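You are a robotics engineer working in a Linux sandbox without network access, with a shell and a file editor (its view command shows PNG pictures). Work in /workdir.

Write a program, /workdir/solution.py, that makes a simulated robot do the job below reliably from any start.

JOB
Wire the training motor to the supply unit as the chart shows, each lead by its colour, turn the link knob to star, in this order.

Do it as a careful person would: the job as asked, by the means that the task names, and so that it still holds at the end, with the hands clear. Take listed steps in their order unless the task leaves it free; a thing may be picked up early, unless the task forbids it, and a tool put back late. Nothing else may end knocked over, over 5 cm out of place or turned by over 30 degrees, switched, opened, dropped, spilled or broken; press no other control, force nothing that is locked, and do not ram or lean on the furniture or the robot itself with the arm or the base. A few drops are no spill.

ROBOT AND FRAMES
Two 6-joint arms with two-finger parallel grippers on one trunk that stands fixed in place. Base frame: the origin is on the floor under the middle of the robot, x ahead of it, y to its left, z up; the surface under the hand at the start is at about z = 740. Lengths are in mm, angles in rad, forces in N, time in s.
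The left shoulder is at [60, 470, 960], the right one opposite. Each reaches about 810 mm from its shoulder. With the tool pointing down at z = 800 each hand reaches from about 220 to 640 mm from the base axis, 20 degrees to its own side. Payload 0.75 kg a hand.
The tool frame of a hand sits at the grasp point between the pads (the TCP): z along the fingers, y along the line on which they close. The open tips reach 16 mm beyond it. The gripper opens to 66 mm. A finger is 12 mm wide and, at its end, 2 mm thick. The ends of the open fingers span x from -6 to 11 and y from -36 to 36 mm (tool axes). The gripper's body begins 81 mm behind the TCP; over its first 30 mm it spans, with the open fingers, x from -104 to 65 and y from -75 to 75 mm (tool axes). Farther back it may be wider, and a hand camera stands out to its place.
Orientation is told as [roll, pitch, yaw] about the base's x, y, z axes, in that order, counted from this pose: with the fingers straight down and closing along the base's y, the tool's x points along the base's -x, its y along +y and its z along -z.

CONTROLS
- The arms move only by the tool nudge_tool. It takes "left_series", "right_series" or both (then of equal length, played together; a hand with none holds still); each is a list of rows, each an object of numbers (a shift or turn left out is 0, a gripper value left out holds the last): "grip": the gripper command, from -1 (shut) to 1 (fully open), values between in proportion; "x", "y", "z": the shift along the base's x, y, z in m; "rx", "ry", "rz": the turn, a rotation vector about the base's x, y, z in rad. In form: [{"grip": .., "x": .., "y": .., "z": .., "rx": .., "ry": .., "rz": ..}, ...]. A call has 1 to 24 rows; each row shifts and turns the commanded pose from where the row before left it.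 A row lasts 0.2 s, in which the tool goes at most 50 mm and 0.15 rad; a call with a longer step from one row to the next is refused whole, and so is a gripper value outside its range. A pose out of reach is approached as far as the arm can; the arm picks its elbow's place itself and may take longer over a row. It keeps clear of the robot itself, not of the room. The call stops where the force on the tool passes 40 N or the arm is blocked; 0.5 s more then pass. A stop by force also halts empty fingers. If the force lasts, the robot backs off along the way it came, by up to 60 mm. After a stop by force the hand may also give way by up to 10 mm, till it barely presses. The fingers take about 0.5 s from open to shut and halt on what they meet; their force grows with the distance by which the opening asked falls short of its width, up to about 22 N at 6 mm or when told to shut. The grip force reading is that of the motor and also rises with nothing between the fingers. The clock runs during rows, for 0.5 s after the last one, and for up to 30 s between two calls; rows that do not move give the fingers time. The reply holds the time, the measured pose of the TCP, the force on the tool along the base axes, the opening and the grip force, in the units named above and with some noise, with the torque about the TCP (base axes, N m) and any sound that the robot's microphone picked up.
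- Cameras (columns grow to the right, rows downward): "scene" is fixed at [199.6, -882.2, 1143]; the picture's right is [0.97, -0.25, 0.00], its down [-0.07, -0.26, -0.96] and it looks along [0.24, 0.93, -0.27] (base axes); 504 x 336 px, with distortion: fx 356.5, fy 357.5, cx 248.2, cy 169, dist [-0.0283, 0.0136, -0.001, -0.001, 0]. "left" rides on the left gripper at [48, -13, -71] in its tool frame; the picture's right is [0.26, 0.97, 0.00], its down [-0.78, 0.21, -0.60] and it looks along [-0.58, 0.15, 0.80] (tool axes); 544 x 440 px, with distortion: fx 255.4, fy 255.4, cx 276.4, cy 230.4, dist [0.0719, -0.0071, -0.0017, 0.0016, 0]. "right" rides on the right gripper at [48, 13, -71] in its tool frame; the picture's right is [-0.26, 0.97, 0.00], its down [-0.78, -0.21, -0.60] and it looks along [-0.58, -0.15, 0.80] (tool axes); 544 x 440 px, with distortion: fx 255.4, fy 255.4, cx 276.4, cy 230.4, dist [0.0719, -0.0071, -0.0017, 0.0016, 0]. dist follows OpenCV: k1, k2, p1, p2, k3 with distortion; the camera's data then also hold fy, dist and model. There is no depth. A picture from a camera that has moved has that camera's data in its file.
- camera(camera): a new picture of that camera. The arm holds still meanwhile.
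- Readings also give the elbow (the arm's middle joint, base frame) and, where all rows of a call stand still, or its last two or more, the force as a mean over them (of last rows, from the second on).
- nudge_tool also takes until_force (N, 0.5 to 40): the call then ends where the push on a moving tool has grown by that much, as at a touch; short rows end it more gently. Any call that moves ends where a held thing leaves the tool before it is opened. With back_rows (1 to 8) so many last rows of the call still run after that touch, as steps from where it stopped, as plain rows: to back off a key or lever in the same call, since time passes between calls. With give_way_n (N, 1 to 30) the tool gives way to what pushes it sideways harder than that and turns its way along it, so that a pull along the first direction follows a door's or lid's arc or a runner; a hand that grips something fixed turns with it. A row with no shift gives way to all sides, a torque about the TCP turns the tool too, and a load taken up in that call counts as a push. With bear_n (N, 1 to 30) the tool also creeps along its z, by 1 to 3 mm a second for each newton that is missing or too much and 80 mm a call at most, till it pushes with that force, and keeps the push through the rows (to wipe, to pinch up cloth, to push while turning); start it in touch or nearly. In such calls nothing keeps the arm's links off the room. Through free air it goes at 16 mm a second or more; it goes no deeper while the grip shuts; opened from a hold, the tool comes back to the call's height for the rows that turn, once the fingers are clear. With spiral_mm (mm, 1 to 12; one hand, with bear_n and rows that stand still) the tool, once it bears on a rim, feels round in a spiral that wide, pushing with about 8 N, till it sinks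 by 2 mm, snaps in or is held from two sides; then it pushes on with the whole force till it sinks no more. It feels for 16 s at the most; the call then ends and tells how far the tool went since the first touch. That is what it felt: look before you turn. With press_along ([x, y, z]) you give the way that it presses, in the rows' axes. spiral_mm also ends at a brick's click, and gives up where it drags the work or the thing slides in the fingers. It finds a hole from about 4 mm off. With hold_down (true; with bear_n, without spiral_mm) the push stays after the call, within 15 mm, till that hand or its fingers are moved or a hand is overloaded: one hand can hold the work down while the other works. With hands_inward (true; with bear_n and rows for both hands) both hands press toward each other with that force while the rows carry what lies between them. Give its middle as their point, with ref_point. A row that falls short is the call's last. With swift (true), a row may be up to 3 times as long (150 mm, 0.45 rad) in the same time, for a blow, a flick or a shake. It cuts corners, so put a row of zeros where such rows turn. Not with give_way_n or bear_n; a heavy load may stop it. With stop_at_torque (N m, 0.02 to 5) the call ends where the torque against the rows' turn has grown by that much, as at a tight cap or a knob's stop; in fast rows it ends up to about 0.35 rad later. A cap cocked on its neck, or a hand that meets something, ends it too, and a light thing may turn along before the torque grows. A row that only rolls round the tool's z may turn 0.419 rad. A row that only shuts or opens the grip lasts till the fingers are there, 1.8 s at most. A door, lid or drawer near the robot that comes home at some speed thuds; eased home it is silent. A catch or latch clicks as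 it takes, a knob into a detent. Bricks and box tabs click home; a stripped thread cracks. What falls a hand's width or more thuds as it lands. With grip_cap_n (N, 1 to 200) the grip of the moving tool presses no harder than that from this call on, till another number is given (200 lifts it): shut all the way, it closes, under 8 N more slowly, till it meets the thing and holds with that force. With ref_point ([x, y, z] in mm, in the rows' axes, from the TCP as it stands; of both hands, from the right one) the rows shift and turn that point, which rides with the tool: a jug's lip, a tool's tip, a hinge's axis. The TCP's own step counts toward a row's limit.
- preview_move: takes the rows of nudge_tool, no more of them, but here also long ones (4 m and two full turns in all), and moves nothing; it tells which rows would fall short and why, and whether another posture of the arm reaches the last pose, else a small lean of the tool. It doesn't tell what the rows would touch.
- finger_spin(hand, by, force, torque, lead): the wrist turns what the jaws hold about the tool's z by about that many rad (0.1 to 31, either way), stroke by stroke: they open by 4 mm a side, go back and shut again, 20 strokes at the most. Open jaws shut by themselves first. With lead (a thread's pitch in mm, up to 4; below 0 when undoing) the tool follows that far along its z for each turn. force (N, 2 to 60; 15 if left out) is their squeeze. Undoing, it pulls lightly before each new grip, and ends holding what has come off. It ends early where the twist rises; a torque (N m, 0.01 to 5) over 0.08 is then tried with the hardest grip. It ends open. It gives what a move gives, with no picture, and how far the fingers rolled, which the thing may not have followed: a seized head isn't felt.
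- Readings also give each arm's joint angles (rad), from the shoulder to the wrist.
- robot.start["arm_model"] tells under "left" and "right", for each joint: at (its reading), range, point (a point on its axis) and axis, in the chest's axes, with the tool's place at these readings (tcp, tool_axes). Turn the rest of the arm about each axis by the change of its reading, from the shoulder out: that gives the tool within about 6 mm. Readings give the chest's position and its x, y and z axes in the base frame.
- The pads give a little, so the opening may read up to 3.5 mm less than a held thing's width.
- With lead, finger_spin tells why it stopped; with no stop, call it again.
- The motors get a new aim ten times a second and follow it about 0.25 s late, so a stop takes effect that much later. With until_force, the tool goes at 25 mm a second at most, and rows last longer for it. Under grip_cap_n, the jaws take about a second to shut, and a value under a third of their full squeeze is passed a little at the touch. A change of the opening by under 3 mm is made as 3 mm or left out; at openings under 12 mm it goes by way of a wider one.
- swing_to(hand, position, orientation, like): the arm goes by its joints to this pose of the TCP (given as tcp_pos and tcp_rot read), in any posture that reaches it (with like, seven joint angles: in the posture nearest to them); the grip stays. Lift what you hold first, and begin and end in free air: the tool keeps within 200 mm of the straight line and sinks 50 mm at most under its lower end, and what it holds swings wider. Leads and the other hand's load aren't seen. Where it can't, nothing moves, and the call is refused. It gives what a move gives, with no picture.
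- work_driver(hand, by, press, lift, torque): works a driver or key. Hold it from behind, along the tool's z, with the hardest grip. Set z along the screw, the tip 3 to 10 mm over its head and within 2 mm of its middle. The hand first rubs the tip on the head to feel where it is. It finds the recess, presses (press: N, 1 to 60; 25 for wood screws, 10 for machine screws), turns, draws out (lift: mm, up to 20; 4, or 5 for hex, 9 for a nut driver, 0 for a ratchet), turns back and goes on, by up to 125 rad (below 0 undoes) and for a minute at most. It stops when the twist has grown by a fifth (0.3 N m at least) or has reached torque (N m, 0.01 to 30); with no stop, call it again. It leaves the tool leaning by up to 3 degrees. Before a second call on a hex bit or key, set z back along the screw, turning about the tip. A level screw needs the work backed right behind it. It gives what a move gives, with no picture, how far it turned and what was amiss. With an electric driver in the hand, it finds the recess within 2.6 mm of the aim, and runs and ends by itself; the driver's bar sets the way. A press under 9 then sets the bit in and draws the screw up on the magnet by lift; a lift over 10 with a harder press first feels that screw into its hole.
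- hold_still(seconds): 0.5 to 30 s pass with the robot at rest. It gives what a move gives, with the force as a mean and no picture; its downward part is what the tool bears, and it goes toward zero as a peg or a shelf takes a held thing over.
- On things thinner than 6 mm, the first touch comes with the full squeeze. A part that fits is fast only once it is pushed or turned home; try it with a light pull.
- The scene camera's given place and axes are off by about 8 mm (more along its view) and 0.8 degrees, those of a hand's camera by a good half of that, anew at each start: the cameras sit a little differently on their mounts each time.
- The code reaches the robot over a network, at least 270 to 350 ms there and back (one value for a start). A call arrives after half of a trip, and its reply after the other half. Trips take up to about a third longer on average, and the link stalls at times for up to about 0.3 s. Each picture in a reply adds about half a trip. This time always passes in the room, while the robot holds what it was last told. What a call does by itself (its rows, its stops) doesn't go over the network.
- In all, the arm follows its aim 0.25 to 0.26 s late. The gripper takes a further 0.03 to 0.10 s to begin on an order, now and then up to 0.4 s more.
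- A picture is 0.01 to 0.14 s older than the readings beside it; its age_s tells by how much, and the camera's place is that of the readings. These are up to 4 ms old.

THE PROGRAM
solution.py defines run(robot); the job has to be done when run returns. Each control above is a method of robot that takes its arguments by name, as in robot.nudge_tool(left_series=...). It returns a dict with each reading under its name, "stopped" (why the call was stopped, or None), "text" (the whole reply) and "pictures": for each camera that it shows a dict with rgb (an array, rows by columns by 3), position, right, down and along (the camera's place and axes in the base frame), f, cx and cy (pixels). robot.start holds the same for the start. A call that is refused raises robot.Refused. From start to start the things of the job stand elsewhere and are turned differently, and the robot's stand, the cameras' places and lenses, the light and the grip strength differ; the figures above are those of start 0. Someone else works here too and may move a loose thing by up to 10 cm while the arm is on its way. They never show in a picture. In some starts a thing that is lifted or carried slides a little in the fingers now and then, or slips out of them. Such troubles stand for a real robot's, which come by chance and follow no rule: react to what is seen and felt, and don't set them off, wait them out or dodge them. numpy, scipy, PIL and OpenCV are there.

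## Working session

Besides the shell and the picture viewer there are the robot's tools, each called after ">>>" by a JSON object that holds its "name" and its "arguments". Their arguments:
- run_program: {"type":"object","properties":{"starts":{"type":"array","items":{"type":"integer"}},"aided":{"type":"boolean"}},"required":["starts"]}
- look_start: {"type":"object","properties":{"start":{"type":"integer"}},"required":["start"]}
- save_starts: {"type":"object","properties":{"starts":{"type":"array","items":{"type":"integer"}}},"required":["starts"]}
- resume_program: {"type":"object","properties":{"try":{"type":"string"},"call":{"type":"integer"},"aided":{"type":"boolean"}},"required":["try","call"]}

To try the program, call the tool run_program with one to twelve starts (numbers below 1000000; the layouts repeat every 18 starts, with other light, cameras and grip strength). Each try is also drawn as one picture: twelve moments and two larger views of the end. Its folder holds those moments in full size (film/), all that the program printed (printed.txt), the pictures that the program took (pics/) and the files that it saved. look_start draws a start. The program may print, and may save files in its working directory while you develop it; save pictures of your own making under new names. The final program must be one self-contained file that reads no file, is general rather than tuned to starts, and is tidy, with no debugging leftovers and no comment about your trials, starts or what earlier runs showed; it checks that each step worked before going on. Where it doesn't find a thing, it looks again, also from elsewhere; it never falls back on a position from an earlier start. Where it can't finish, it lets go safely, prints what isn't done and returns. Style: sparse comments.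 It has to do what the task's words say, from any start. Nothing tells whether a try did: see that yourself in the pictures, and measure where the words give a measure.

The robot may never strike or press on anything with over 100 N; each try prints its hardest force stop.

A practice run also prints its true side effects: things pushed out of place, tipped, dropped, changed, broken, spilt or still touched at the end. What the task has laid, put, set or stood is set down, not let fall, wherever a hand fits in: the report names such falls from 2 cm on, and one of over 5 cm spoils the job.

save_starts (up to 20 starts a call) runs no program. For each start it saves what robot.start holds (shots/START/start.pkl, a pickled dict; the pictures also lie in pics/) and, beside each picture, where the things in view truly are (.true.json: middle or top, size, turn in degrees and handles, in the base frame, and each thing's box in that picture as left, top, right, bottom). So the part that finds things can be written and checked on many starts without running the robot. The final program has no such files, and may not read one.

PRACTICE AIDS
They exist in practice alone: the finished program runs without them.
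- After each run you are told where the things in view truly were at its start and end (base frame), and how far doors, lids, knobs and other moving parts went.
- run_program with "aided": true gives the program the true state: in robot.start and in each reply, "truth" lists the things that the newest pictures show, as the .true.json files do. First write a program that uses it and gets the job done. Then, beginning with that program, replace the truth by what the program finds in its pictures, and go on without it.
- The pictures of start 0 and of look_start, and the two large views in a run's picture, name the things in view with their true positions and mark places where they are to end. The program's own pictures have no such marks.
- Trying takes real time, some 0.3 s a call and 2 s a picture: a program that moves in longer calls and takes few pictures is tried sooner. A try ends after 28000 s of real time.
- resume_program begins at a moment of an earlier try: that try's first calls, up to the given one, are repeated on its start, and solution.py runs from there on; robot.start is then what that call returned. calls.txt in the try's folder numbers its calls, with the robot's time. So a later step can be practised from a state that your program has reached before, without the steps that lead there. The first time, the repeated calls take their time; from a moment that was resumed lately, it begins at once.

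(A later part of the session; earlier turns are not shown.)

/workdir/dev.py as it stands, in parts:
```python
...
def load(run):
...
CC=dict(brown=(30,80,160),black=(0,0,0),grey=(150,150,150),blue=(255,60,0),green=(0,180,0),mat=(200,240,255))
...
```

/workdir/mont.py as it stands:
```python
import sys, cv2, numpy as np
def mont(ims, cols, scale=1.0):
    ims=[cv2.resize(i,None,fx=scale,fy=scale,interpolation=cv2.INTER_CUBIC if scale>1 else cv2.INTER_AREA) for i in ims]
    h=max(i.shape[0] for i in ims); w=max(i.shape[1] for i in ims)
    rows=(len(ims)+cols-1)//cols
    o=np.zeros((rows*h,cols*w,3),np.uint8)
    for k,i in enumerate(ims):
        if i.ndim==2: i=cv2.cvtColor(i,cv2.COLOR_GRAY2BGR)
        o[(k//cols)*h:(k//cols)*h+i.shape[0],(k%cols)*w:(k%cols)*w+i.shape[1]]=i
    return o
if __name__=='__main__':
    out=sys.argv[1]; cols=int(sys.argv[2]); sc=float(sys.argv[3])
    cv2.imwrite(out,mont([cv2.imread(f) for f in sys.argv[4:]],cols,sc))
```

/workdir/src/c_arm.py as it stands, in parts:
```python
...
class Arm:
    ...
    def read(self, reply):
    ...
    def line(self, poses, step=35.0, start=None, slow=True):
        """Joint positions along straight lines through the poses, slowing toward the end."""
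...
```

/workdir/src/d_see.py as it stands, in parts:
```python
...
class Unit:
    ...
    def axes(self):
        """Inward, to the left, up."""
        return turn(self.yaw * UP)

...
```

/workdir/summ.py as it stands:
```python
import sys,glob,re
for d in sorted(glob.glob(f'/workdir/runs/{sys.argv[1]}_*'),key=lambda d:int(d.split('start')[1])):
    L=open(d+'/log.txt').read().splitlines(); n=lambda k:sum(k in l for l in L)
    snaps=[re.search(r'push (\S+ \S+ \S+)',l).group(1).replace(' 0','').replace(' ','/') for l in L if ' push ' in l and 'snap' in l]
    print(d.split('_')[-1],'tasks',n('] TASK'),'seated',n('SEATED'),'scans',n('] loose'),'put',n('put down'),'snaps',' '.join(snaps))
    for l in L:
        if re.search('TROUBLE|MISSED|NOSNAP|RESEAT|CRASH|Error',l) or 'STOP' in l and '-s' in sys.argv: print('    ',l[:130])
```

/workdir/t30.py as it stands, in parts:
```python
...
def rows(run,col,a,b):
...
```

```bash
cd /workdir && python summ.py 027 -s | cut -c1-170 | awk '!/hand cannot look/' | head -120; cat dev.py t35.py t53.py t57.py show.py
```

```text
start1 tasks 12 seated 9 scans 29 put 2 snaps 21/-0.7 21/-0.7 22/-2.5 21/-0.7 22/-2.5 22/-2.5 22/-2.5 22/-2.5 22/-2.5
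     [375] STOP stopped in row 3 (right hand): the arm was blocked; the commanded pose is now the measured one
     [380] MISSED
     [384] STOP stopped in row 3 (right hand): the arm was blocked; the commanded pose is now the measured one
     [386] NOSNAP motor grey 
start3 tasks 10 seated 10 scans 2 put 0 snaps 21/-0.7 18/-0.7 22/1.5 22/-2.5 21/-0.7 18/-0.7 18/-0.7 21/-0.7 21/-0.7 21/-0.7
start4 tasks 15 seated 10 scans 3 put 2 snaps 21/-0.7 21/-0.7 15/-0.7 21/-0.7 18/-0.7 21/-0.7 21/-0.7 18/-0.7 18/-0.7 21/-0.7
     [123] TROUBLE the fingers do not get down beside the grey plug
     [185] TROUBLE the fingers did not close on the grey plug
     [379] TROUBLE the fingers do not get down beside the grey plug
start5 tasks 14 seated 10 scans 4 put 2 snaps 21/-0.7 21/-0.7 22/-2.5 21/-0.7 21/-0.7 21/-0.7 18/-0.7 21/-0.7 21/-0.7 21/-0.7
     [150] TROUBLE the fingers do not get down beside the grey plug
     [249] MISSED
     [251] STOP stopped in row 2 (right hand): it sank and bears again, or is held from two sides; the commanded pose is now the measur
     [257] STOP stopped in row 6 (right hand): the arm was blocked; the commanded pose is now the measured one
     [259] NOSNAP motor black T[455 -19 748] t82
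start6 tasks 12 seated 10 scans 2 put 1 snaps 22/-2.5 22/-2.5 21/-0.7 21/-0.7 18/-0.7 22/-2.5 21/-0.7 22/-2.5 23/-1/1.5 22/-2.5
     [271] TROUBLE the fingers did not close on the brown plug
     [350] MISSED
start9 tasks 10 seated 10 scans 3 put 0 snaps 18/-0.7 22/-2.5 21/-0.7 22/-2.5 21/-0.7 9 22/-2.5 21/-0.7 18/-0.7 22/-2.5
     [238] MISSED
     [240] STOP stopped in row 2 (right hand): it sank and bears again, or is held from two sides; the commanded pose is now the measur
start12 tasks 10 seated 10 scans 2 put 0 snaps 21/-0.7 18/-0.7 22/-2.5 22/-2.5 21/-0.7 22/-2.5 22/-2.5 18/-0.7 21/-0.7 21/-0.7
start14 tasks 11 seated 10 scans 3 put 1 snaps 22/-2.5 15/-0.7 21/-0.7 21/-0.7 18/-0.7 22/-2.5 22/-2.5 22/-2.5 22/-2.5 22/-2.5
     [113] STOP stopped in row 5 (left hand): the arm was blocked; the commanded pose is now the measured one
     [115] NOSNAP supply blue T[517 -10 788] t90
     [118] RESEAT supply blue 4.11 right
start15 tasks 20 seated 8 scans 4 put 2 snaps 18/-0.7 22/-2.5 21/-0.7 22/-2.5 18/-0.7 18/-0.7 21/-0.7 21/-0.7
     [313] TROUBLE the fingers do not get down beside the black plug
     [364] TROUBLE the black plug cannot be grasped where it lies
     [366] TROUBLE the black plug cannot be grasped where it lies
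     [368] TROUBLE the black plug cannot be grasped where it lies
     [377] TROUBLE the fingers do not get down beside the grey plug
     [380] TROUBLE the black plug cannot be grasped where it lies
     [389] TROUBLE the fingers do not get down beside the grey plug
     [392] TROUBLE the black plug cannot be grasped where it lies
     [407] TROUBLE the black plug cannot be grasped where it lies
     [418] TROUBLE the fingers do not get down beside the grey plug
     [418] CRASH Traceback (most recent call last):
         note("TROUBLE", trouble)  #D
         if LOG["troubles"] > 9: raise RuntimeError("too many troubles")
     RuntimeError: too many troubles
start17 tasks 13 seated 10 scans 3 put 1 snaps 18/-0.7 18/-0.7 18/-0.7 15/-0.7 21/-0.7 21/-0.7 18/-0.7 21/-0.7 21/-0.7 22/1.5
     [157] MISSED
     [159] STOP stopped in row 2 (left hand): it sank and bears again, or is held from two sides; the commanded pose is now the measure
     [347] STOP stopped in row 3 (right hand): the force on the tool passed its limit at 51 N (the readings are from after the stop); t
     [347] TROUBLE the fingers met something at the grey plug
     [356] STOP stopped in row 3 (right hand): the force on the tool passed its limit at 53 N (the readings are from after the stop); t
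     [356] TROUBLE the fingers met something at the grey plug
import glob,pickle,time,sys,json
for f in sorted(glob.glob('/workdir/src/*.py')): exec(compile(open(f).read(),f,'exec'))
from mont import mont
np.set_printoptions(precision=2,suppress=True,linewidth=220)
def load0(run):
    D=pickle.load(open(f'/workdir/runs/{run}/log.pkl','rb'))
    ch={h:Chain(D['start'],h) for h in HANDS}
    V=[View(l[2]['pictures'][l[1]],ch[l[1]],np.array(l[3][l[1]+'_joint angles'])[JOINTS],l[3][l[1]+'_gripper_width']) for l in D['log']]
    return D,ch,V
def bgr(a): return cv2.cvtColor(np.ascontiguousarray(a),cv2.COLOR_RGB2BGR)
def errstr(e): return f'off {np.degrees(e[:6])} cam {e[6:9]} {np.degrees(e[9:])}'
def load(run):
    import copy
    d=(glob.glob(f'/workdir/runs/{run}') or glob.glob(f'/workdir/runs/{run}*'))[0]
    D=pickle.load(open(d+'/log.pkl','rb'))
    ch={h:Chain(D['start'],h) for h in HANDS};V=[]
    D['calls']=[(n,k,pickle.loads(o) if isinstance(o,bytes) else o) for n,k,o in D['calls']]
    for r in D['views']:
        if isinstance(r['rgb'],int): r['rgb']=np.array(np.memmap(d+'/rgb.bin',np.uint8,'r').reshape(-1,440,544,3)[r['rgb']])
        v=View.__new__(View);v.__dict__.update(r);v.chain=copy.copy(ch[r['hand']]);v.chain.error=r['error'];v.update();V.append(v)
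    return D,V
def note(*a): print(*a)
def keep(*a,**k): pass
def load10(s,run='010'):
    D,V=load(f'{run}_start{s}')
    ch={h:Chain(D['start'],h) for h in HANDS}
    for h in HANDS: ch[h].error=D['err'][h]
    for v in V: v.chain=ch[v.hand]; v.update()
    T=D['truth']; P=[]
    for t in T:
        if t['name'].endswith('plug'):
            c=np.array(t['centre']); L=[u for u in T if u['name']==t['name'].replace('plug','lead')]
            e=min(L[0]['corners'],key=lambda q:np.linalg.norm(q-c)); P.append((t['name'].split()[0],c,unit(c-e)))
    kn=np.array([t for t in T if t['name']=='link knob'][0]['pivot'])
    return D,V,ch,P,kn
def loadc(s,run='010'):
    D,V,ch,P,kn=load10(s,run); C=pickle.load(open(f'/workdir/runs/{run}_start{s}/cal.pkl','rb'))
    for h in ch: ch[h].error=C['err'][h]; ch[h].tint=C['tint'][h]
    for v in V: v.update()
    return D,V,ch,P,kn,{n:Unit(n,*a) for n,a in C['U'].items()},C['marks']
def dots(im,v,X,col=(0,0,255),r=2,sc=1):
    for p in v.project(np.array(X,float).reshape(-1,3)): cv2.circle(im,tuple(np.round(((p+.5)*sc-.5)*8).astype(int)),r*8,col,-1,cv2.LINE_AA,3)
CC=dict(brown=(30,80,160),black=(0,0,0),grey=(150,150,150),blue=(255,60,0),green=(0,180,0),mat=(200,240,255))
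def draw_map(m):
    im=sum(m.maps[c][...,None]*np.array(CC[c]) for c in CC)/np.maximum(sum(m.maps.values()),1e-3)[...,None]+(1-m.known[...,None])*[255,200,255]
    return np.ascontiguousarray(np.clip(im,0,255).astype(np.uint8))
def crop(v,plug,txt='',r=60,sc=2,more=()):
    im=cv2.resize(bgr(v.rgb),None,fx=sc,fy=sc,interpolation=cv2.INTER_CUBIC)
    for p,col in list(more)+[(plug,(0,0,255))]:
        L=outline(p,v)[0]
        if len(L):
            for q in v.project(p.at(L)):
                x,y=np.round((q+.5)*sc-.5).astype(int)
                if 0<=y<im.shape[0] and 0<=x<im.shape[1]: im[y,x]=col
    c=np.clip(v.project(plug.place),0,[543,439]); im=cv2.getRectSubPix(im,(2*r*sc,2*r*sc),tuple(map(float,np.round(c*sc)+.5)))
    cv2.putText(im,txt,(2,12),0,.42,(255,0,255),1); return im
exec(open('dev.py').read())
def job_at(run,call):
    D,V=load(run); S=D['states'][max(c for c in D['states'] if c<=call)]
    class R: start=D['start']
    job=Job(R)
    for a,s in zip(job.arms,S['arms']): a.chain.error,a.chain.tint=s['error'],s['tint']
    job.units={n:Unit(n,*u) for n,u in S['units'].items()}; job.wiring,job.slope=S['wiring'],S['slope']
    job.loose=[Plug(*p) for p in S['loose']]; job.seated={k:Plug(*p) for k,p in S['seated'].items()}
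    for v in V: v.chain.tint=job.arms[v.hand=='right'].chain.tint
    return D,V,job
LOG=dict(cands=[],calls=[])
if __name__=='__main__':
    D,V,job=job_at('020_start6',110); v=V[33]; c=np.array([537,-272,743.])
    m=BenchMap([v],job.solids(3),c[:2]-150,c[:2]+150,job.bench(c)+7.5)
    for col in ('black','grey'): print(col,[(p.place,round(p.score,2)) for p in m.plugs(col)])
    print([(p.place,p.score) for p in job.plugs_in([v],m,'black')],LOG['cands'])
    cv2.imwrite('v/a.png',cv2.resize(draw_map(m),None,fx=3,fy=3))
    p=v.project(c+[0,0,6]).astype(int); print(v.rgb[p[1],p[0]],v.rgb[p[1],p[0]+40],v.rgb[p[1],p[0]-40])
exec(open('t35.py').read().split("if __name__")[0])
def note(*a): pass
ims=[]
for run in sys.argv[1:]:
    D,V=load(run); call=min(D['states']); D,V,job=job_at(run,call)
    W=[v for v in V if v.tag in('survey','sockets') and v.call<=call]
    for v in W: v.chain.error=job.arms[v.hand=='right'].chain.error; v.update()
    m=BenchMap(W,job.solids(4),(190,-560),(640,560),job.bench([400,0])+7.5); im=draw_map(m); line=''
    for col in COLOURS:
        for k,p in enumerate(job.plugs_in(W,m,col)):
            c=m.follow_cord(p); line+=f' {col[:3]}{p.score:.2f}/{len(c)}'
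            for _,x,a in c: cv2.circle(im,tuple(((x-m.low)/m.CELL).round().astype(int)[::-1].tolist()),1,(0,0,255),-1)
            cv2.circle(im,tuple(((p.place[:2]-m.low)/m.CELL).round().astype(int)[::-1].tolist()),16,(255,0,255) if k<2 else (0,0,255),1)
    print(run,line); ims.append(im)
cv2.imwrite('v/a.png',mont(ims,2,1))
exec(open('dev.py').read())
# RUN idx:x,y ... : crops round a bench point
D,V=load(sys.argv[1]); ims=[]; r=int(sys.argv[2])
for a in sys.argv[3:]:
    i,xy=a.split(':'); v=V[int(i)]; c=v.project(np.array([*map(float,xy.split(',')),748.])[:3])
    im=cv2.getRectSubPix(bgr(v.rgb),(2*r,2*r),tuple(map(float,np.round(np.clip(c,0,[543,439]))+.5))); im=cv2.resize(im,(400,400),interpolation=cv2.INTER_CUBIC)
    cv2.putText(im,f'{i} {v.tag}',(4,16),0,.6,(0,0,255),2); ims.append(im)
cv2.imwrite('v/a.png',mont(ims,3,1))
exec(open('dev.py').read())
D,V=load(sys.argv[1]); cols=int(sys.argv[2]); sc=float(sys.argv[3])
idx=[int(a) for a in sys.argv[4:]] or range(len(V))
ims=[]
for i in idx:
    im=bgr(V[i].rgb); cv2.putText(im,f'{i} {V[i].tag}',(4,16),0,.6,(0,0,255),2); ims.append(im)
cv2.imwrite('v/a.png',mont(ims,cols,sc))
```

```bash
cd /workdir && grep -n -E "TASK|loose|SEATED|NOSNAP|put down|TROUBLE" runs/027_start1/log.txt | head -32 | cut -c1-220; sed -n '/\[360\]/,/\[392\]/p' runs/027_start1/log.txt | cut -c1-200 | head -60; ls runs/027_start1 runs/027_start1/film
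```

```text
33:[62] loose brown[ 360 -381]1.67 brown[397 124]1.66 black[ 479 -400]1.62 black[514 104]1.53 grey[393 286]1.62 grey[ 383 -215]1.54 blue[ 433 -244]1.66 blue[526 237]1.53 green[446 295]1.64 green[ 512 -207]1.54
35:[62] TASK green supply left 15.0 [446.27 295.32 744.02]
55:[87] SEATED supply green T[522   0 788] t90
56:[87] TASK blue supply left 15.0 [526.93 237.42 743.22]
65:[100] put down [322.79 123.25 748.54] 12.0
66:[102] TASK black supply left 15.0 [514.85 104.27 743.32]
73:[113] put down [369.66 -25.24 747.31] 2.6
74:[115] TASK grey supply left 15.0 [393.47 286.89 744.72]
94:[141] SEATED supply grey T[522  80 788] t90
95:[141] TASK brown supply left 15.0 [397.02 124.35 745.21]
116:[168] SEATED supply brown T[522 160 788] t90
117:[168] TASK blue supply left 15.0 [322.79 123.25 748.54]
138:[198] SEATED supply blue T[522  40 788] t90
139:[198] TASK black supply left 15.0 [369.66 -25.24 747.31]
161:[227] SEATED supply black T[522 120 788] t91
172:[249] loose brown[ 368 -285]1.67 black[ 470 -325]1.60 grey[ 402 -141]1.57 blue[ 440 -270]1.63 green[ 503 -254]1.67
173:[249] TASK green motor right 15.0 [ 503.85 -254.71  744.73]
194:[275] SEATED motor green T[522 -90 788] t90
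195:[275] TASK black motor right 15.0 [ 470.11 -325.53  743.74]
216:[302] SEATED motor black T[ 522 -130  788] t90
217:[302] TASK brown motor right 15.0 [ 368.56 -285.11  746.12]
238:[329] SEATED motor brown T[ 522 -170  788] t90
239:[329] TASK blue motor right 15.0 [ 440.8  -270.27  746.15]
260:[356] SEATED motor blue T[ 522 -250  788] t90
261:[356] TASK grey motor right 15.0 [ 402.61 -141.92  746.14]
288:[386] NOSNAP motor grey 
305:[414] loose
324:[451] loose
343:[488] loose
362:[525] loose
381:[562] loose
400:[599] loose
runs/027_start1:
calls.txt
film
film.png
log.pkl
log.txt
pics
printed.txt
rgb.bin
solution.py

runs/027_start1/film:
00_0s.png
01_54s.png
02_123s.png
03_225s.png
04_354s.png
05_545s.png
06_876s.png
07_1081s.png
08_1329s.png
09_1638s.png
10_2018s.png
11_2432s.png
```

```bash
cd /workdir && grep -n -E "TASK|loose|SEATED|NOSNAP|put down|TROUBLE" runs/027_start15/log.txt | head -52 | cut -c1-220; python t53.py 027_start1 027_start15
```

```text
33:[62] loose brown[424 337]1.65 brown[ 492 -164]1.54 black[511 247]1.45 black[ 525 -259]1.37 grey[408 172]1.30 grey[ 389 -327]1.21 blue[ 452 -249]1.66 blue[409 253]1.65 green[353 127]1.67 green[ 432 -368]1.59
35:[62] TASK green supply left 15.0 [353.52 127.9  747.96]
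57:[89] SEATED supply green T[522  50 788] t90
58:[89] TASK blue supply left 15.0 [409.81 253.93 749.1 ]
79:[116] SEATED supply blue T[522  90 788] t90
80:[116] TASK grey supply left 15.0 [408.96 172.96 749.36]
100:[142] SEATED supply grey T[522 130 788] t90
101:[142] TASK black supply left 15.0 [511.1  247.61 748.71]
110:[155] put down [392.24 100.33 750.07] 11.9
111:[157] TASK brown supply left 15.0 [424.41 337.47 748.4 ]
132:[184] SEATED supply brown T[522 210 788] t90
143:[206] loose brown[ 496 -188]1.66 black[339 121]1.36 blue[ 459 -306]1.65 green[ 434 -373]1.51
144:[206] TASK green motor right 15.0 [ 434.19 -373.31  748.34]
163:[230] SEATED motor green T[522 -40 788] t90
164:[230] TASK brown motor right 15.0 [ 496.01 -188.1   748.26]
183:[255] SEATED motor brown T[ 522 -120  788] t90
184:[255] TASK blue motor right 15.0 [ 459.15 -306.5   748.94]
204:[281] SEATED motor blue T[ 522 -200  788] t89
215:[303] loose black[335 126]1.36 black[ 525 -177]1.16 grey[ 367 -250]1.17
216:[303] TASK black supply left 15.0 [335.36 126.5  746.85]
222:[313] TROUBLE the fingers do not get down beside the black plug
223:[313] TASK black supply left 15.0 [332.84 124.79 745.83]
243:[340] SEATED supply black T[522 170 788] t89
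254:[362] loose black[ 524 -171]1.22 grey[ 367 -251]1.19
255:[362] TASK black motor right 15.0 [ 524.79 -171.25  749.17]
260:[364] TROUBLE the black plug cannot be grasped where it lies
261:[364] TASK black motor right 15.0 [ 525.13 -172.35  748.62]
266:[366] TROUBLE the black plug cannot be grasped where it lies
267:[366] TASK black motor right 15.0 [ 524.79 -172.78  747.79]
272:[368] TROUBLE the black plug cannot be grasped where it lies
273:[368] TASK grey motor right 15.0 [ 367.67 -251.28  745.91]
279:[377] TROUBLE the fingers do not get down beside the grey plug
280:[377] TASK black motor right 15.0 [ 524.78 -173.04  747.07]
285:[380] TROUBLE the black plug cannot be grasped where it lies
286:[380] TASK grey motor right 15.0 [ 368.09 -255.25  747.16]
292:[389] TROUBLE the fingers do not get down beside the grey plug
293:[389] TASK black motor right 15.0 [ 525.19 -172.96  747.12]
298:[392] TROUBLE the black plug cannot be grasped where it lies
299:[392] TASK grey motor right 15.0 [ 367.05 -252.81  745.42]
306:[402] put down [ 389.72 -226.73  747.89] 2.4
307:[404] TASK black motor right 15.0 [ 525.1  -173.12  747.28]
312:[407] TROUBLE the black plug cannot be grasped where it lies
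313:[407] TASK grey motor right 15.0 [ 389.72 -226.73  747.89]
320:[418] TROUBLE the fingers do not get down beside the grey plug
341:    note("TROUBLE", trouble)  #D
027_start1  bro1.67/21 bro1.66/17 bla1.62/21 bla1.53/21 gre1.62/21 gre1.55/21 blu1.66/21 blu1.52/21 gre1.64/21 gre1.54/21
027_start15  bro1.65/21 bro1.54/21 bla1.45/8 bla1.36/3 gre1.31/21 gre1.18/21 blu1.66/21 blu1.66/21 gre1.66/21 gre1.60/21
```

View /workdir/v/a.png

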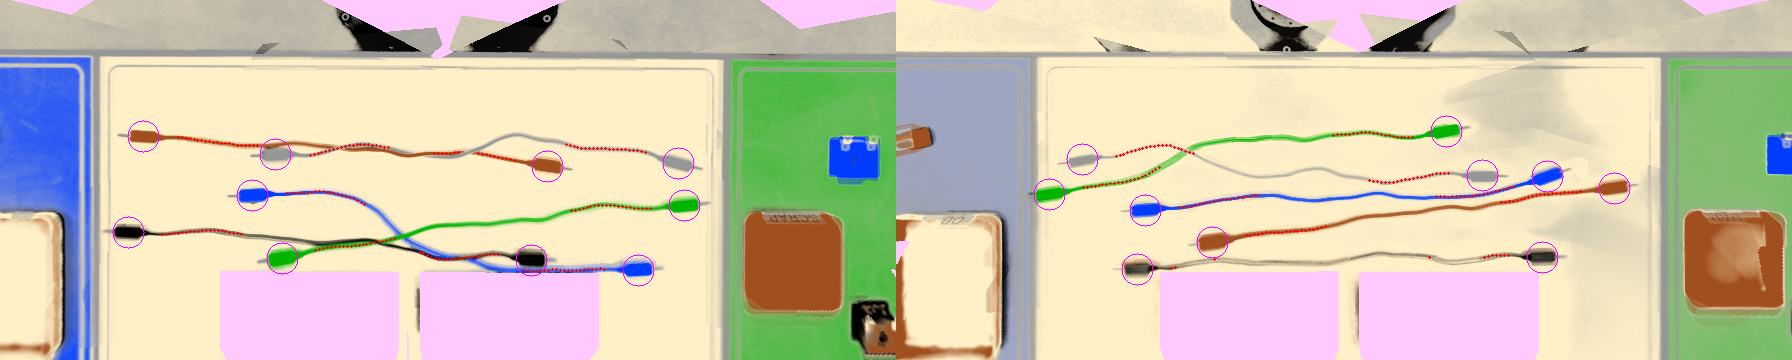

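```bash
cd /workdir && sed -n 261,290p runs/027_start1/log.txt | cut -c1-200
```

```text
[356] TASK grey motor right 15.0 [ 402.61 -141.92  746.14]
[359] view 71 above grey
[359] grasp right 2.03 (True, array([-4. ,  0. , -1.2]), array([15.,  0.]), 26)
[362] view 72 near grey
[362] near [ 397.43 -134.21  746.7 ] 7.27 [ 2.12 -1.01] 0.66 0.63 T[ 397 -140  746] e[ 2.2 -2.   1. ]
[365]   down [ 0.14 -0.36 -0.73] [-2.4 -2.7  4.4]
[366] shut 12.0 [-1.82  0.   14.53] 15.27 T[ 397 -142  747] e[ 1.7 -0.1 -0. ]
[369] view 73 held grey
[369] hold 12.0 1.0 [ 4.51  0.1  -2.44] -0.87 T[ 482 -179  790] e[ 3.9 -3.6 -1.3]
[369] ring None roll 0.0 452.4
[370]   in 12 [-10.25  26.54   3.6 ] T[ 485 -183  798] t89
[371]   in 6 [-6.39 23.79  3.36] T[ 494 -186  795] t89
[372]   in 2 [-7.75 18.19 -0.02] T[ 496 -192  789] t89
[373]   in -1.5 [-2.98 15.98  2.31] T[ 503 -194  790] t89
[374]   in 7 [-0.76 10.95  3.12] T[ 499 -198  795] t89
[375] STOP stopped in row 3 (right hand): the arm was blocked; the commanded pose is now the measured one
[375]   in 3 [-10.9   24.43   0.93] T[ 492 -186  791] t89
[376]   in -1.5 [-1.93 23.32 10.9 ] T[ 505 -188  798] t90
[377]   push 5 0 0 [0. 0.] [ 0.92 22.36 11.8 ] [-13.3   2.1  -0.6]  T[ 506 -188  800] t89
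[378]   push 9 0 0 [0. 0.] [ 1.22 22.58 12.65] [-16.2   2.8  -1.4]  T[ 506 -188  801] t88
[379]   push 12 0 0 [0. 0.] [ 1.42 22.79 12.75] [-22.7   1.4  -1.3]  T[ 506 -188  801] t88
[380] MISSED
[381] view 74 missed grey
[382] felt 5.39 T[ 507 -187  800] t97 None
[383]   push 5 0 0 [0. 0.] [ 8.56 23.14  1.75] [-20.8   9.2   4.1]  T[ 508 -187  795] t108
[384] STOP stopped in row 3 (right hand): the arm was blocked; the commanded pose is now the measured one
[384]   push 9 0 0 [0. 0.] [10.11 23.99 -2.33] [-0.4 -0.3  0.7]  T[ 509 -186  790] t117
[386] NOSNAP motor grey 
[389] view 75 seat grey
[389] inspect motor grey 0 0.02 [ 0.33 -0.08  0.01] 
```

```bash
cd /workdir && python show.py 027_start1 3 1.0 70 71 72 73 74 75
```

```text
(no output)
```

View /workdir/v/a.png

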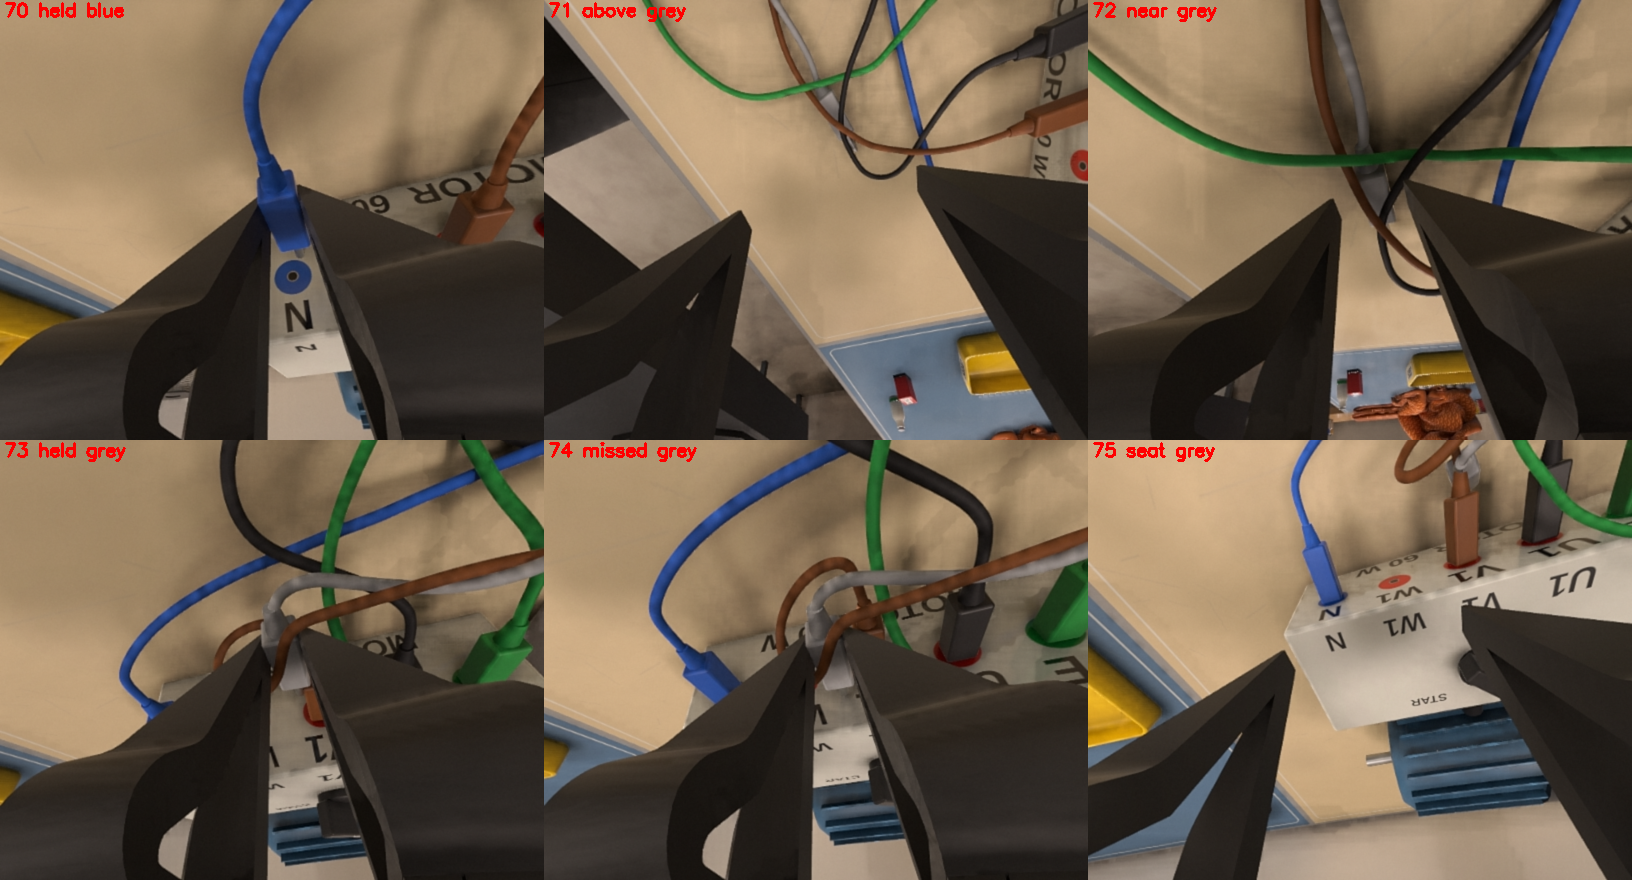

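```bash
cd /workdir && cat > t60.py <<'EOF'
exec(open('dev.py').read())
import re
for run in sys.argv[1:]:
    D=pickle.load(open(f'runs/{run}/log.pkl','rb')); print(run)
    L=[l for l in open(f'runs/{run}/log.txt').read().splitlines() if re.search('TASK|SEATED|put down|pinched|shut',l)]
    ev=[(int(l[1:l.index(']')]),l[:70]) for l in L]
    known={}
    for i,(n,k,o) in enumerate(D['calls']):
        o=pickle.loads(o) if isinstance(o,bytes) else o
        for t in o.get('truth',[]):
            if t['name'].endswith('plug'):
                c=np.array(t['centre']); K=known.setdefault(t['name'],[])
                if c[2]>760: continue
                j=min(range(len(K)),key=lambda j:np.linalg.norm(K[j]-c),default=None)
                if j is None or (len(K)<2 and np.linalg.norm(K[j]-c)>250): K.append(c)
                elif np.linalg.norm(K[j]-c)>20: ev.append((i+1,f'      {i+1} {t["name"]} {K[j][:2].astype(int)} -> {c[:2].astype(int)}')); K[j]=c
    for _,l in sorted(ev,key=lambda e:e[0]):
        if 'shut' not in l and 'SEATED' not in l and _<330: print(l)
EOF
python t60.py 027_start15 027_start1
```

```text
027_start15
[62] TASK green supply left 15.0 [353.52 127.9  747.96]
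[89] TASK blue supply left 15.0 [409.81 253.93 749.1 ]
      101 blue plug [ 449 -258] -> [ 455 -312]
[116] TASK grey supply left 15.0 [408.96 172.96 749.36]
[142] TASK black supply left 15.0 [511.1  247.61 748.71]
      154 black plug [ 523 -269] -> [ 522 -186]
[155] put down [392.24 100.33 750.07] 11.9
      155 black plug [507 255] -> [389 106]
[157] TASK brown supply left 15.0 [424.41 337.47 748.4 ]
      157 black plug [389 106] -> [366 116]
      169 brown plug [ 490 -174] -> [ 493 -197]
      169 black plug [366 116] -> [332 125]
[206] TASK green motor right 15.0 [ 434.19 -373.31  748.34]
      216 grey plug [ 388 -337] -> [ 389 -315]
      217 grey plug [ 389 -315] -> [ 367 -261]
[230] TASK brown motor right 15.0 [ 496.01 -188.1   748.26]
[255] TASK blue motor right 15.0 [ 459.15 -306.5   748.94]
[303] TASK black supply left 15.0 [335.36 126.5  746.85]
[313] TASK black supply left 15.0 [332.84 124.79 745.83]
027_start1
[62] TASK green supply left 15.0 [446.27 295.32 744.02]
      73 green plug [ 511 -212] -> [ 516 -244]
[87] TASK blue supply left 15.0 [526.93 237.42 743.22]
[100] put down [322.79 123.25 748.54] 12.0
      100 blue plug [522 250] -> [320 133]
[102] TASK black supply left 15.0 [514.85 104.27 743.32]
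      102 blue plug [320 133] -> [300 138]
[111] pinched [-0.96 -1.15  2.31] 2.6 [-9.7  8.4  6.4]
      112 black plug [511 116] -> [377  28]
      112 blue plug [300 138] -> [268 167]
      112 blue plug [ 431 -249] -> [ 420 -275]
      112 green plug [ 516 -244] -> [ 520 -264]
[113] put down [369.66 -25.24 747.31] 2.6
[115] TASK grey supply left 15.0 [393.47 286.89 744.72]
      115 black plug [377  28] -> [359  47]
[141] TASK brown supply left 15.0 [397.02 124.35 745.21]
      153 brown plug [ 358 -387] -> [ 363 -306]
      153 grey plug [ 381 -221] -> [ 395 -160]
      156 black plug [359  47] -> [361  70]
[168] TASK blue supply left 15.0 [322.79 123.25 748.54]
[198] TASK black supply left 15.0 [369.66 -25.24 747.31]
      212 black plug [ 478 -406] -> [ 470 -341]
[249] TASK green motor right 15.0 [ 503.85 -254.71  744.73]
      260 black plug [ 470 -341] -> [ 465 -314]
[275] TASK black motor right 15.0 [ 470.11 -325.53  743.74]
[302] TASK brown motor right 15.0 [ 368.56 -285.11  746.12]
      313 grey plug [ 395 -160] -> [ 387 -133]
[329] TASK blue motor right 15.0 [ 440.8  -270.27  746.15]
```

```bash
cd /workdir && for s in 4 5 6 15 17; do echo "== $s"; grep -B8 -E "TROUBLE the fingers" runs/027_start$s/log.txt | grep -E "grasp|near \[|down|shut|TROUBLE|TASK|view .* near" | cut -c1-170 | head -24; done
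```

```text
== 4
[113] TASK grey supply left 15.0 [234.82  77.93 746.38]
[116] grasp left 3.48 (True, array([-4. ,  0. , -1.2]), array([15., 16.]), 18)
[119] view 35 near grey
[119] near [235.45  79.12 746.88] 6.54 [-0.3   0.84] 0.85 0.77 T[235  91 746] e[-0.1 -3.9  0.8]
[123]   down [-2.95 -2.64  5.71] [ 4.3 -6.9 12.6]
[123] TROUBLE the fingers do not get down beside the grey plug
[177] grasp left 6.34 (True, array([-1. ,  0. , -1.2]), array([15., 16.]), 18)
[177] grasp left 7.77 (array([234.12,  37.23, 742.84]), array([ 0,  0, -3]), array([ 0., 20.]), 20)
[177] grasp right 7.77 (array([234.12,  37.23, 742.84]), array([ 0,  0, -3]), array([ 0., 20.]), 20)
[180] view 43 near grey
[180] near [234.03  79.43 746.74] 6.4 [-0.06  1.35] 0.83 0.73 T[233  91 746] e[ 0.5 -3.6  0.7]
[183]   down [-1.34  2.48  0.84] [-0.3 -1.9  3.1]
[184] shut 16.5 [-0.07 -0.   15.36] 15.16 T[233  92 749] e[-0.9 -4.7 -1.9]
[185] TROUBLE the fingers did not close on the grey plug
[370] TASK grey supply left 15.0 [231.96 107.09 745.86]
[372] grasp left inf None
[372] grasp left 7.13 (True, array([-4. ,  0. , -1.2]), array([ 0., 22.]), 18)
[372] grasp right inf None
[375] view 83 near grey
[375] near [232.99 107.76 747.4 ] 7.04 [-0.72  0.97] 0.81 0.68 T[232 120 746] e[ 1.1 -4.2  1.3]
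[379]   down [-0.45 -0.94  2.62] [ 1.8  2.3 10.3]
[379] TROUBLE the fingers do not get down beside the grey plug
== 5
[140] TASK grey supply left 15.0 [240.   233.05 746.5 ]
[143] grasp left 3.48 (True, array([-4. ,  0. , -1.2]), array([15., 16.]), 18)
[146] view 38 near grey
[146] near [240.26 233.4  746.76] 6.83 [-1.    1.66] 0.81 0.65 T[233 241 746] e[7.1 0.4 0.6]
[150]   down [-3.47 -2.59  5.42] [ 2.4 -1.7 23. ]
[150] TROUBLE the fingers do not get down beside the grey plug
== 6
[258] put down [ 344.53 -149.1   747.44] 12.0
[260] TASK brown motor right 15.0 [ 375.01 -221.92  745.62]
[263] grasp right 2.2 (True, array([-4. ,  0. , -1.2]), array([15.,  0.]), 26)
[266] view 59 near brown
[266] near [ 373.74 -213.98  745.32] 6.61 [-0.02 -2.19] 0.98 0.96 T[ 373 -224  746] e[ 1.7  2.1 -0.7]
[269]   down [ 0.61  0.61 -0.66] [0.5 0.3 2.4]
[270] shut 13.9 [-1.46 -0.   14.97] 15.08 T[ 373 -225  747] e[ 2.3  3.2 -1.7]
[271] TROUBLE the fingers did not close on the brown plug
== 15
[303] TASK black supply left 15.0 [335.36 126.5  746.85]
[306] grasp left 1.84 (True, array([-4. ,  0. , -2.8]), array([15., -8.]), 18)
[309] view 72 near black
[309] near [333.16 125.36 748.16] 6.07 [-3.06  2.09] 1.0 1.0 T[326 131 747] e[1.7 0.1 0.7]
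[313]   down [-4.15  0.73  7.74] [-1.7  0.8 26.2]
[313] TROUBLE the fingers do not get down beside the black plug
[368] grasp right inf None
[368] TROUBLE the black plug cannot be grasped where it lies
[368] TASK grey motor right 15.0 [ 367.67 -251.28  745.91]
[370] grasp right 0.4 (True, array([-4. ,  0. , -2.8]), array([15.,  0.]), 26)
[373] view 90 near grey
[373] near [ 368.33 -256.01  742.88] 1.07 [ 1.68 -1.63] 0.87 0.89 T[ 366 -260  746] e[ 4.5 -3.7 -2.9]
[377]   down [-0.54  0.42  3.18] [-9.8 -6.2 17.2]
[377] TROUBLE the fingers do not get down beside the grey plug
[380] grasp right inf None
[380] TROUBLE the black plug cannot be grasped where it lies
[380] TASK grey motor right 15.0 [ 368.09 -255.25  747.16]
[382] grasp right 2.91 (True, array([-4. ,  0. , -2.8]), array([15.,  0.]), 26)
[385] view 93 near grey
[385] near [ 368.24 -256.43  742.61] 0.81 [ 0.97 -1.81] 0.82 0.78 T[ 366 -260  746] e[ 4.4 -4.1 -3.3]
[389]   down [-2.33  0.98  3.57] [-1.8  1.1 15.7]
[389] TROUBLE the fingers do not get down beside the grey plug
[407] TROUBLE the black plug cannot be grasped where it lies
[407] TASK grey motor right 15.0 [ 389.72 -226.73  747.89]
== 17
[338] TASK grey motor right 15.0 [ 263.31 -345.04  747.98]
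[341] grasp right 1.84 (True, array([-4. ,  0. , -2.8]), array([15., -8.]), 18)
[344] view 77 near grey
[344] near [ 263.98 -347.38  746.29] 5.09 [ 0.4  -0.55] 0.88 0.8 T[ 265 -353  746] e[ 0.1 -2.3  0.3]
[347] TROUBLE the fingers met something at the grey plug
[347] TASK grey motor right 15.0 [ 263.97 -347.17  746.28]
[350] grasp right 4.7 (True, array([-1. ,  0. , -2.8]), array([15., -8.]), 18)
[353] view 79 near grey
[353] near [ 264.11 -347.32  746.85] 5.65 [ 0.04 -1.62] 0.89 0.81 T[ 265 -353  746] e[ 0.2 -2.2  0.9]
[356] TROUBLE the fingers met something at the grey plug
```

```bash
cd /workdir && cat > t61.py <<'EOF'
exec(open('dev.py').read())
D=pickle.load(open('runs/027_start3/log.pkl','rb'))
for t in D['truth']:
    if 'lead' in t['name']: print(t); break
ims=[]
for run in sys.argv[1:]:
    D=pickle.load(open(f'runs/{run}/log.pkl','rb')); leads={}; first={t['name']:np.array(t['corners']) for t in D['truth'] if t['name'].endswith('lead')}
    for n,k,o in D['calls']:
        o=pickle.loads(o) if isinstance(o,bytes) else o
        for t in o.get('truth',[]):
            if t['name'].endswith('lead'): leads[t['name']]=np.array(t['corners'])
    S=D['states'][max(D['states'])]
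    im=np.full((220,460,3),255,np.uint8); P=lambda p:(int(230-p[1]/2),int((620-p[0])/2))
    for n,(m,y) in S['units'].items():
        u=Unit(n,m,y); c=[u.middle+u.axes@[a,b,0] for a,b in((0,-108),(0,108),(87,108),(87,-108))]; cv2.polylines(im,[np.array([P(p) for p in c])],True,(0,0,0))
        for d in (100,200): cv2.line(im,P(u.middle+u.axes@[-d,-108,0]),P(u.middle+u.axes@[-d,108,0]),(200,200,255))
    for n,c in leads.items(): cv2.polylines(im,[np.array([P(p) for p in c])],False,CC[n.split()[0]],2)
    for n,c in first.items():
        for e in c[[0,-1]]: cv2.circle(im,P(e),4,CC[n.split()[0]],1)
    cv2.putText(im,run,(2,12),0,.45,(0,0,255)); ims.append(im)
cv2.imwrite('v/a.png',mont(ims,3,1))
EOF
python t61.py 027_start3 027_start4 027_start5 027_start6 027_start9 027_start12 027_start14 027_start17 027_start1 | cut -c1-600
```

```text
{'name': 'brown lead', 'centre': [390.0, -14.0, 743.0], 'corners': [[391.0, 217.0, 746.0], [389.0, -243.0, 746.0], [389.0, -243.0, 746.0], [391.0, 217.0, 746.0]], 'top_z': 746.0}
```

View /workdir/v/a.png

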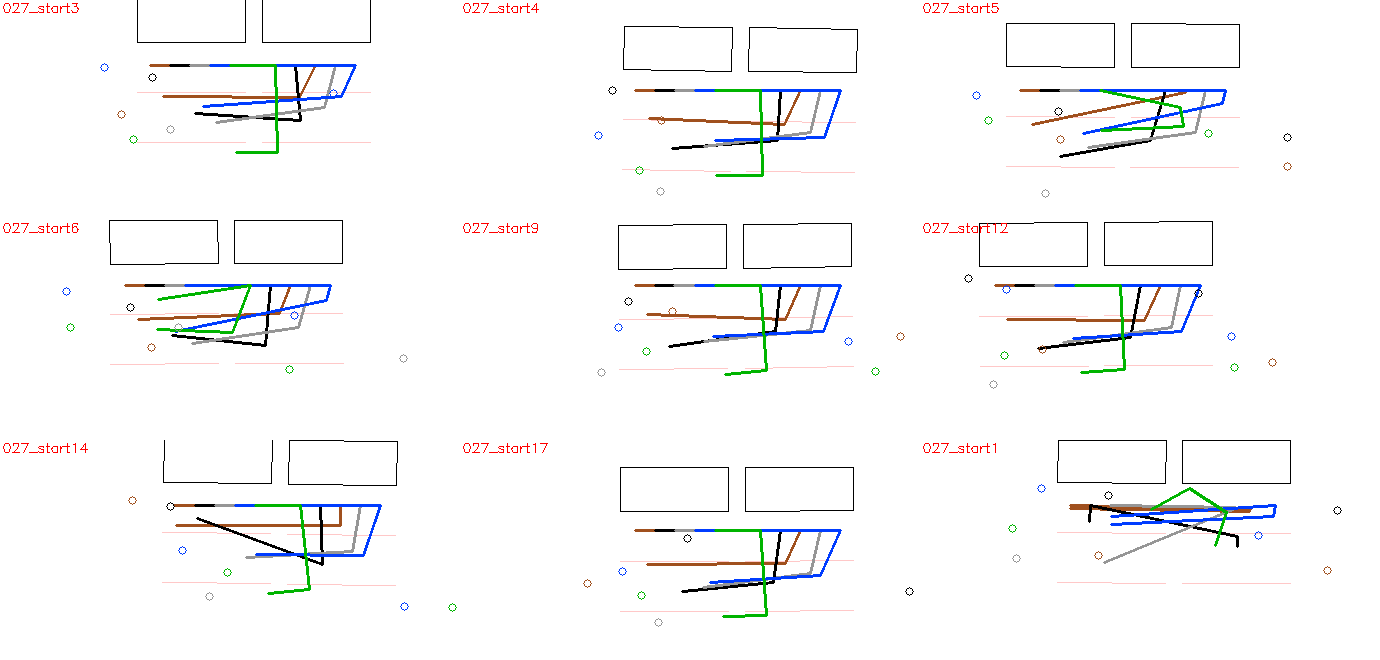

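```bash
cd /workdir && cat > t62.py <<'EOF'
import glob,re,sys,numpy as np
np.set_printoptions(precision=1,suppress=True,linewidth=200)
first=[];rows=[]
for d in sorted(sum((glob.glob(f'runs/{r}_*') for r in sys.argv[1:]),[])):
    L=open(d+'/log.txt').read().splitlines(); cur=[]
    for i,l in enumerate(L):
        m=re.match(r'\[(\d+)\]   in (\S+) \[(.*?)\]',l)
        if m: cur.append((float(m[2]),np.array(m[3].split(),float)))
        elif cur and 'push' in l:
            first.append(np.linalg.norm(cur[0][1])); 
            nxt=next(x for x in L[i:] if re.search('MISSED|SEATED|NOSNAP',x))
            if len(cur)>4 or 'MISSED' in nxt: print(d[5:],l[:6],[c[1] for c in cur if c[0]<3.5],nxt[:14])
            rows.append((len(cur)>4,'MISSED' in nxt)); cur=[]
print(np.percentile(first,[50,90,99]),np.sort(first)[-5:]); r=np.array(rows); print(len(r),r.sum(0))
EOF
python t62.py 027; sed -n '/\[238\]/,/\[259\]/p' runs/027_start5/log.txt | cut -c1-150 | tail -24
```

```text
027_start1 [377]  [array([-7.8, 18.2, -0. ]), array([-3. , 16. ,  2.3]), array([-10.9,  24.4,   0.9]), array([-1.9, 23.3, 10.9])] [380] MISSED
027_start15 [82]   [array([ 0.1, -1.4,  0.4]), array([ 0., -1.,  2.]), array([-0.9,  0.3,  1.4]), array([1.3, 0.6, 1.6])] [89] SEATED su
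027_start17 [154]  [array([ 0.4, -0.1,  2.1]), array([-0.3,  0.7, -1.5])] [157] MISSED
027_start5 [246]  [array([ 0.3,  0.5, -2.3]), array([-1.6, -0.1, -1.3]), array([0.6, 1.4, 1.4]), array([-0.4,  3.3,  5.1])] [249] MISSED
027_start6 [137]  [array([ 0.1, -1.9,  0.5]), array([-1.8, -1.7, -0.5]), array([-0.4,  0.4,  0.9]), array([-0.7, -2.1,  0.2])] [145] SEATED s
027_start6 [347]  [array([-1. , -0.8,  1.3]), array([0.8, 1.3, 2.6]), array([0.1, 1. , 2. ]), array([0.3, 1.1, 2.4])] [350] MISSED
027_start9 [156]  [array([-0.9, -0.6, -0.9]), array([-1.9, -0.3, -1.2]), array([-1. , -0.5, -0.5]), array([-0.3,  0.1, -0.1])] [164] SEATED m
027_start9 [235]  [array([0.4, 0.1, 0.4]), array([-0.7, -1.3, -1. ])] [238] MISSED
027_start9 [365]  [array([-0.6,  1. , -1.6]), array([-1.3, -0.3, -1.5]), array([ 1.2, -0.6,  1.1]), array([ 0.1, -0.3,  0.5])] [374] SEATED s
[2.8 5.9 7.2] [ 6.6  6.6  6.8  7.  28.7]
100 [7 5]
[238] hold 12.0 0.99 [ 0.73 -0.18  0.42] 0.76 T[437 -25 785] e[ 5.8 -1.2  0.1]
[238] ring [-0.   -0.05  0.17] roll 3.0 537.67
[239]   in 12 [-1.5  -1.86 -3.88] T[444 -30 791] t90
[240]   in 6 [-0.64 -0.42  1.86] T[450 -30 793] t91
[241]   in 2 [ 0.26  0.5  -2.28] T[454 -29 787] t90
[242]   in -1.5 [-1.59 -0.1  -1.26] T[455 -30 786] t91
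[243]   in 7 [ 0.22 -2.48 -6.06] T[450 -31 786] t90
[244]   in 3 [0.59 1.36 1.44] T[453 -28 791] t91
[245]   in -1.5 [-0.41  3.31  5.1 ] T[456 -27 792] t91
[246]   push 5 0 0 [0. 0.] [0.9  2.06 3.24] [-12.6  -9.9  -0.8]  T[456 -28 791] t90
[247]   push 9 0 0 [0. 0.] [0.87 2.16 3.18] [-6.7  3.2  2.2]  T[456 -28 791] t90
[248]   push 12 0 0 [0. 0.] [0.93 2.13 3.  ] [-11.2  -0.3  -0.1]  T[456 -28 791] t90
[249] MISSED
[250] view 58 missed black
[251] STOP stopped in row 2 (right hand): it sank and bears again, or is held from two sides; the commanded pose is now the measured one
[251] felt 5.98 T[458 -20 793] t69 stopped in row 2 (right hand): it sank and bears again, or is held from two sides; the commanded pose is now the me
[252]   push 5 0 0 [0. 0.] [ 5.81 14.43 12.42] [-8.  -2.1  0.6]  T[457 -15 796] t71
[253]   push 9 0 0 [0. 0.] [ 6.96 14.95 14.89] [-16.6 -11.6  -0.7]  T[458 -15 798] t68
[254]   push 12 0 0 [-1.32 -5.  ] [ 7.38 15.01 15.52] [-18.8  -8.4   4. ]  T[458 -15 798] t67
[255]   push 15 -0.7 0 [-2.14 -5.  ] [ 7.32 15.19 14.33] [-11.1   7.6   6.1]  T[458 -14 797] t67
[256]   push 18 -0.7 0 [-2.99 -5.  ] [ 7.64 15.5  14.06] [-21.4  -2.    5.7]  T[458 -14 796] t67
[257] STOP stopped in row 6 (right hand): the arm was blocked; the commanded pose is now the measured one
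[257]   push 21 -0.7 0 [-4.2 -5. ] [13.09 13.24 15.71] [ 0.6  0.8 -1.1]  T[460 -16 795] t53
[259] NOSNAP motor black T[455 -19 748] t82
```

```bash
cd /workdir && for s in 6 9 17; do grep -B2 -A5 MISSED runs/027_start$s/log.txt | grep -v view | cut -c1-120; echo; done; grep -h "near \[" runs/027_start*/log.txt | sed 's/.*near \[[^]]*\] //' | awk '{print $1}' | sort -n | tr '\n' ' '
```

```text
[348]   push 9 0 0 [0. 0.] [2.22 0.74 1.63] [-12.9  -3.9   1.1]  T[506 -79 791] t89
[349]   push 12 0 0 [0. 0.] [2.28 0.75 1.57] [-12.3  -1.8   0.7]  T[506 -79 791] t89
[350] MISSED
[352] felt 2.89 T[506 -77 787] t87 None
[356] hold 12.0 1.0 [ -0.88   0.17 -10.56] -12.3 T[ 507 -100  795] e[ 6.1  2.4 -5.7]

[236]   push 9 0 0 [0. 0.] [ 1.89 -1.56 -1.91] [-15.5  -3.3   0.1]  T[ 506 -262  786] t90
[237]   push 12 0 0 [0. 0.] [ 2.12 -1.56 -1.93] [-21.4  -4.4   1.4]  T[ 506 -262  786] t90
[238] MISSED
[240] STOP stopped in row 2 (right hand): it sank and bears again, or is held from two sides; the commanded pose is now 
[240] felt 13.57 T[ 518 -260  788] t91 stopped in row 2 (right hand): it sank and bears again, or is held from two sides
[241]   push 5 0 0 [0. 0.] [14.12  0.95 -1.83] [-15.   -3.    5.6]  T[ 518 -260  788] t91
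[242]   push 9 0 0 [0. 0.] [17.93  0.81 -0.83] [-11.7  -1.8  -0.8] snap T[ 522 -260  788] t90

[155]   push 9 0 0 [0. 0.] [ 2.12  1.09 -2.17] [-18.1  13.2   0.9]  T[456  31 786] t89
[156]   push 12 0 0 [0. 0.] [ 2.12  1.22 -2.13] [-17.3   5.9   1.9]  T[456  31 786] t89
[157] MISSED
[159] STOP stopped in row 2 (left hand): it sank and bears again, or is held from two sides; the commanded pose is now t
[159] felt 12.1 T[466  30 788] t89 stopped in row 2 (left hand): it sank and bears again, or is held from two sides; the
[160]   push 5 0 0 [0. 0.] [13.61 -0.2  -0.18] [-2.9 -6.3  3.7]  T[467  30 788] t89
[161]   push 9 0 0 [0. 0.] [14.01 -0.07 -0.26] [-14.5   5.    0.6]  T[468  30 788] t90

0.81 1.05 1.07 2.47 3.39 3.56 3.72 3.78 3.92 3.99 4.11 4.19 4.24 4.41 4.42 4.45 4.64 4.74 4.76 4.8 4.8 4.83 4.85 4.9 4.93 4.97 5.01 5.04 5.09 5.1 5.11 5.21 5.25 5.27 5.28 5.33 5.36 5.36 5.38 5.39 5.42 5.44 5.45 5.47 5.51 5.55 5.64 5.64 5.65 5.66 5.68 5.72 5.75 5.78 5.81 5.92 5.94 5.96 5.97 5.97 5.98 5.99 6.03 6.04 6.04 6.05 6.06 6.07 6.07 6.15 6.17 6.23 6.25 6.25 6.35 6.4 6.41 6.41 6.42 6.43 6.45 6.46 6.47 6.49 6.5 6.53 6.54 6.54 6.61 6.61 6.61 6.61 6.65 6.66 6.7 6.74 6.74 6.75 6.77 6.8 6.82 6.82 6.82 6.83 6.85 6.91 6.99 7.04 7.14 7.16 7.27 7.29 7.61 8.81 10.17 
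```

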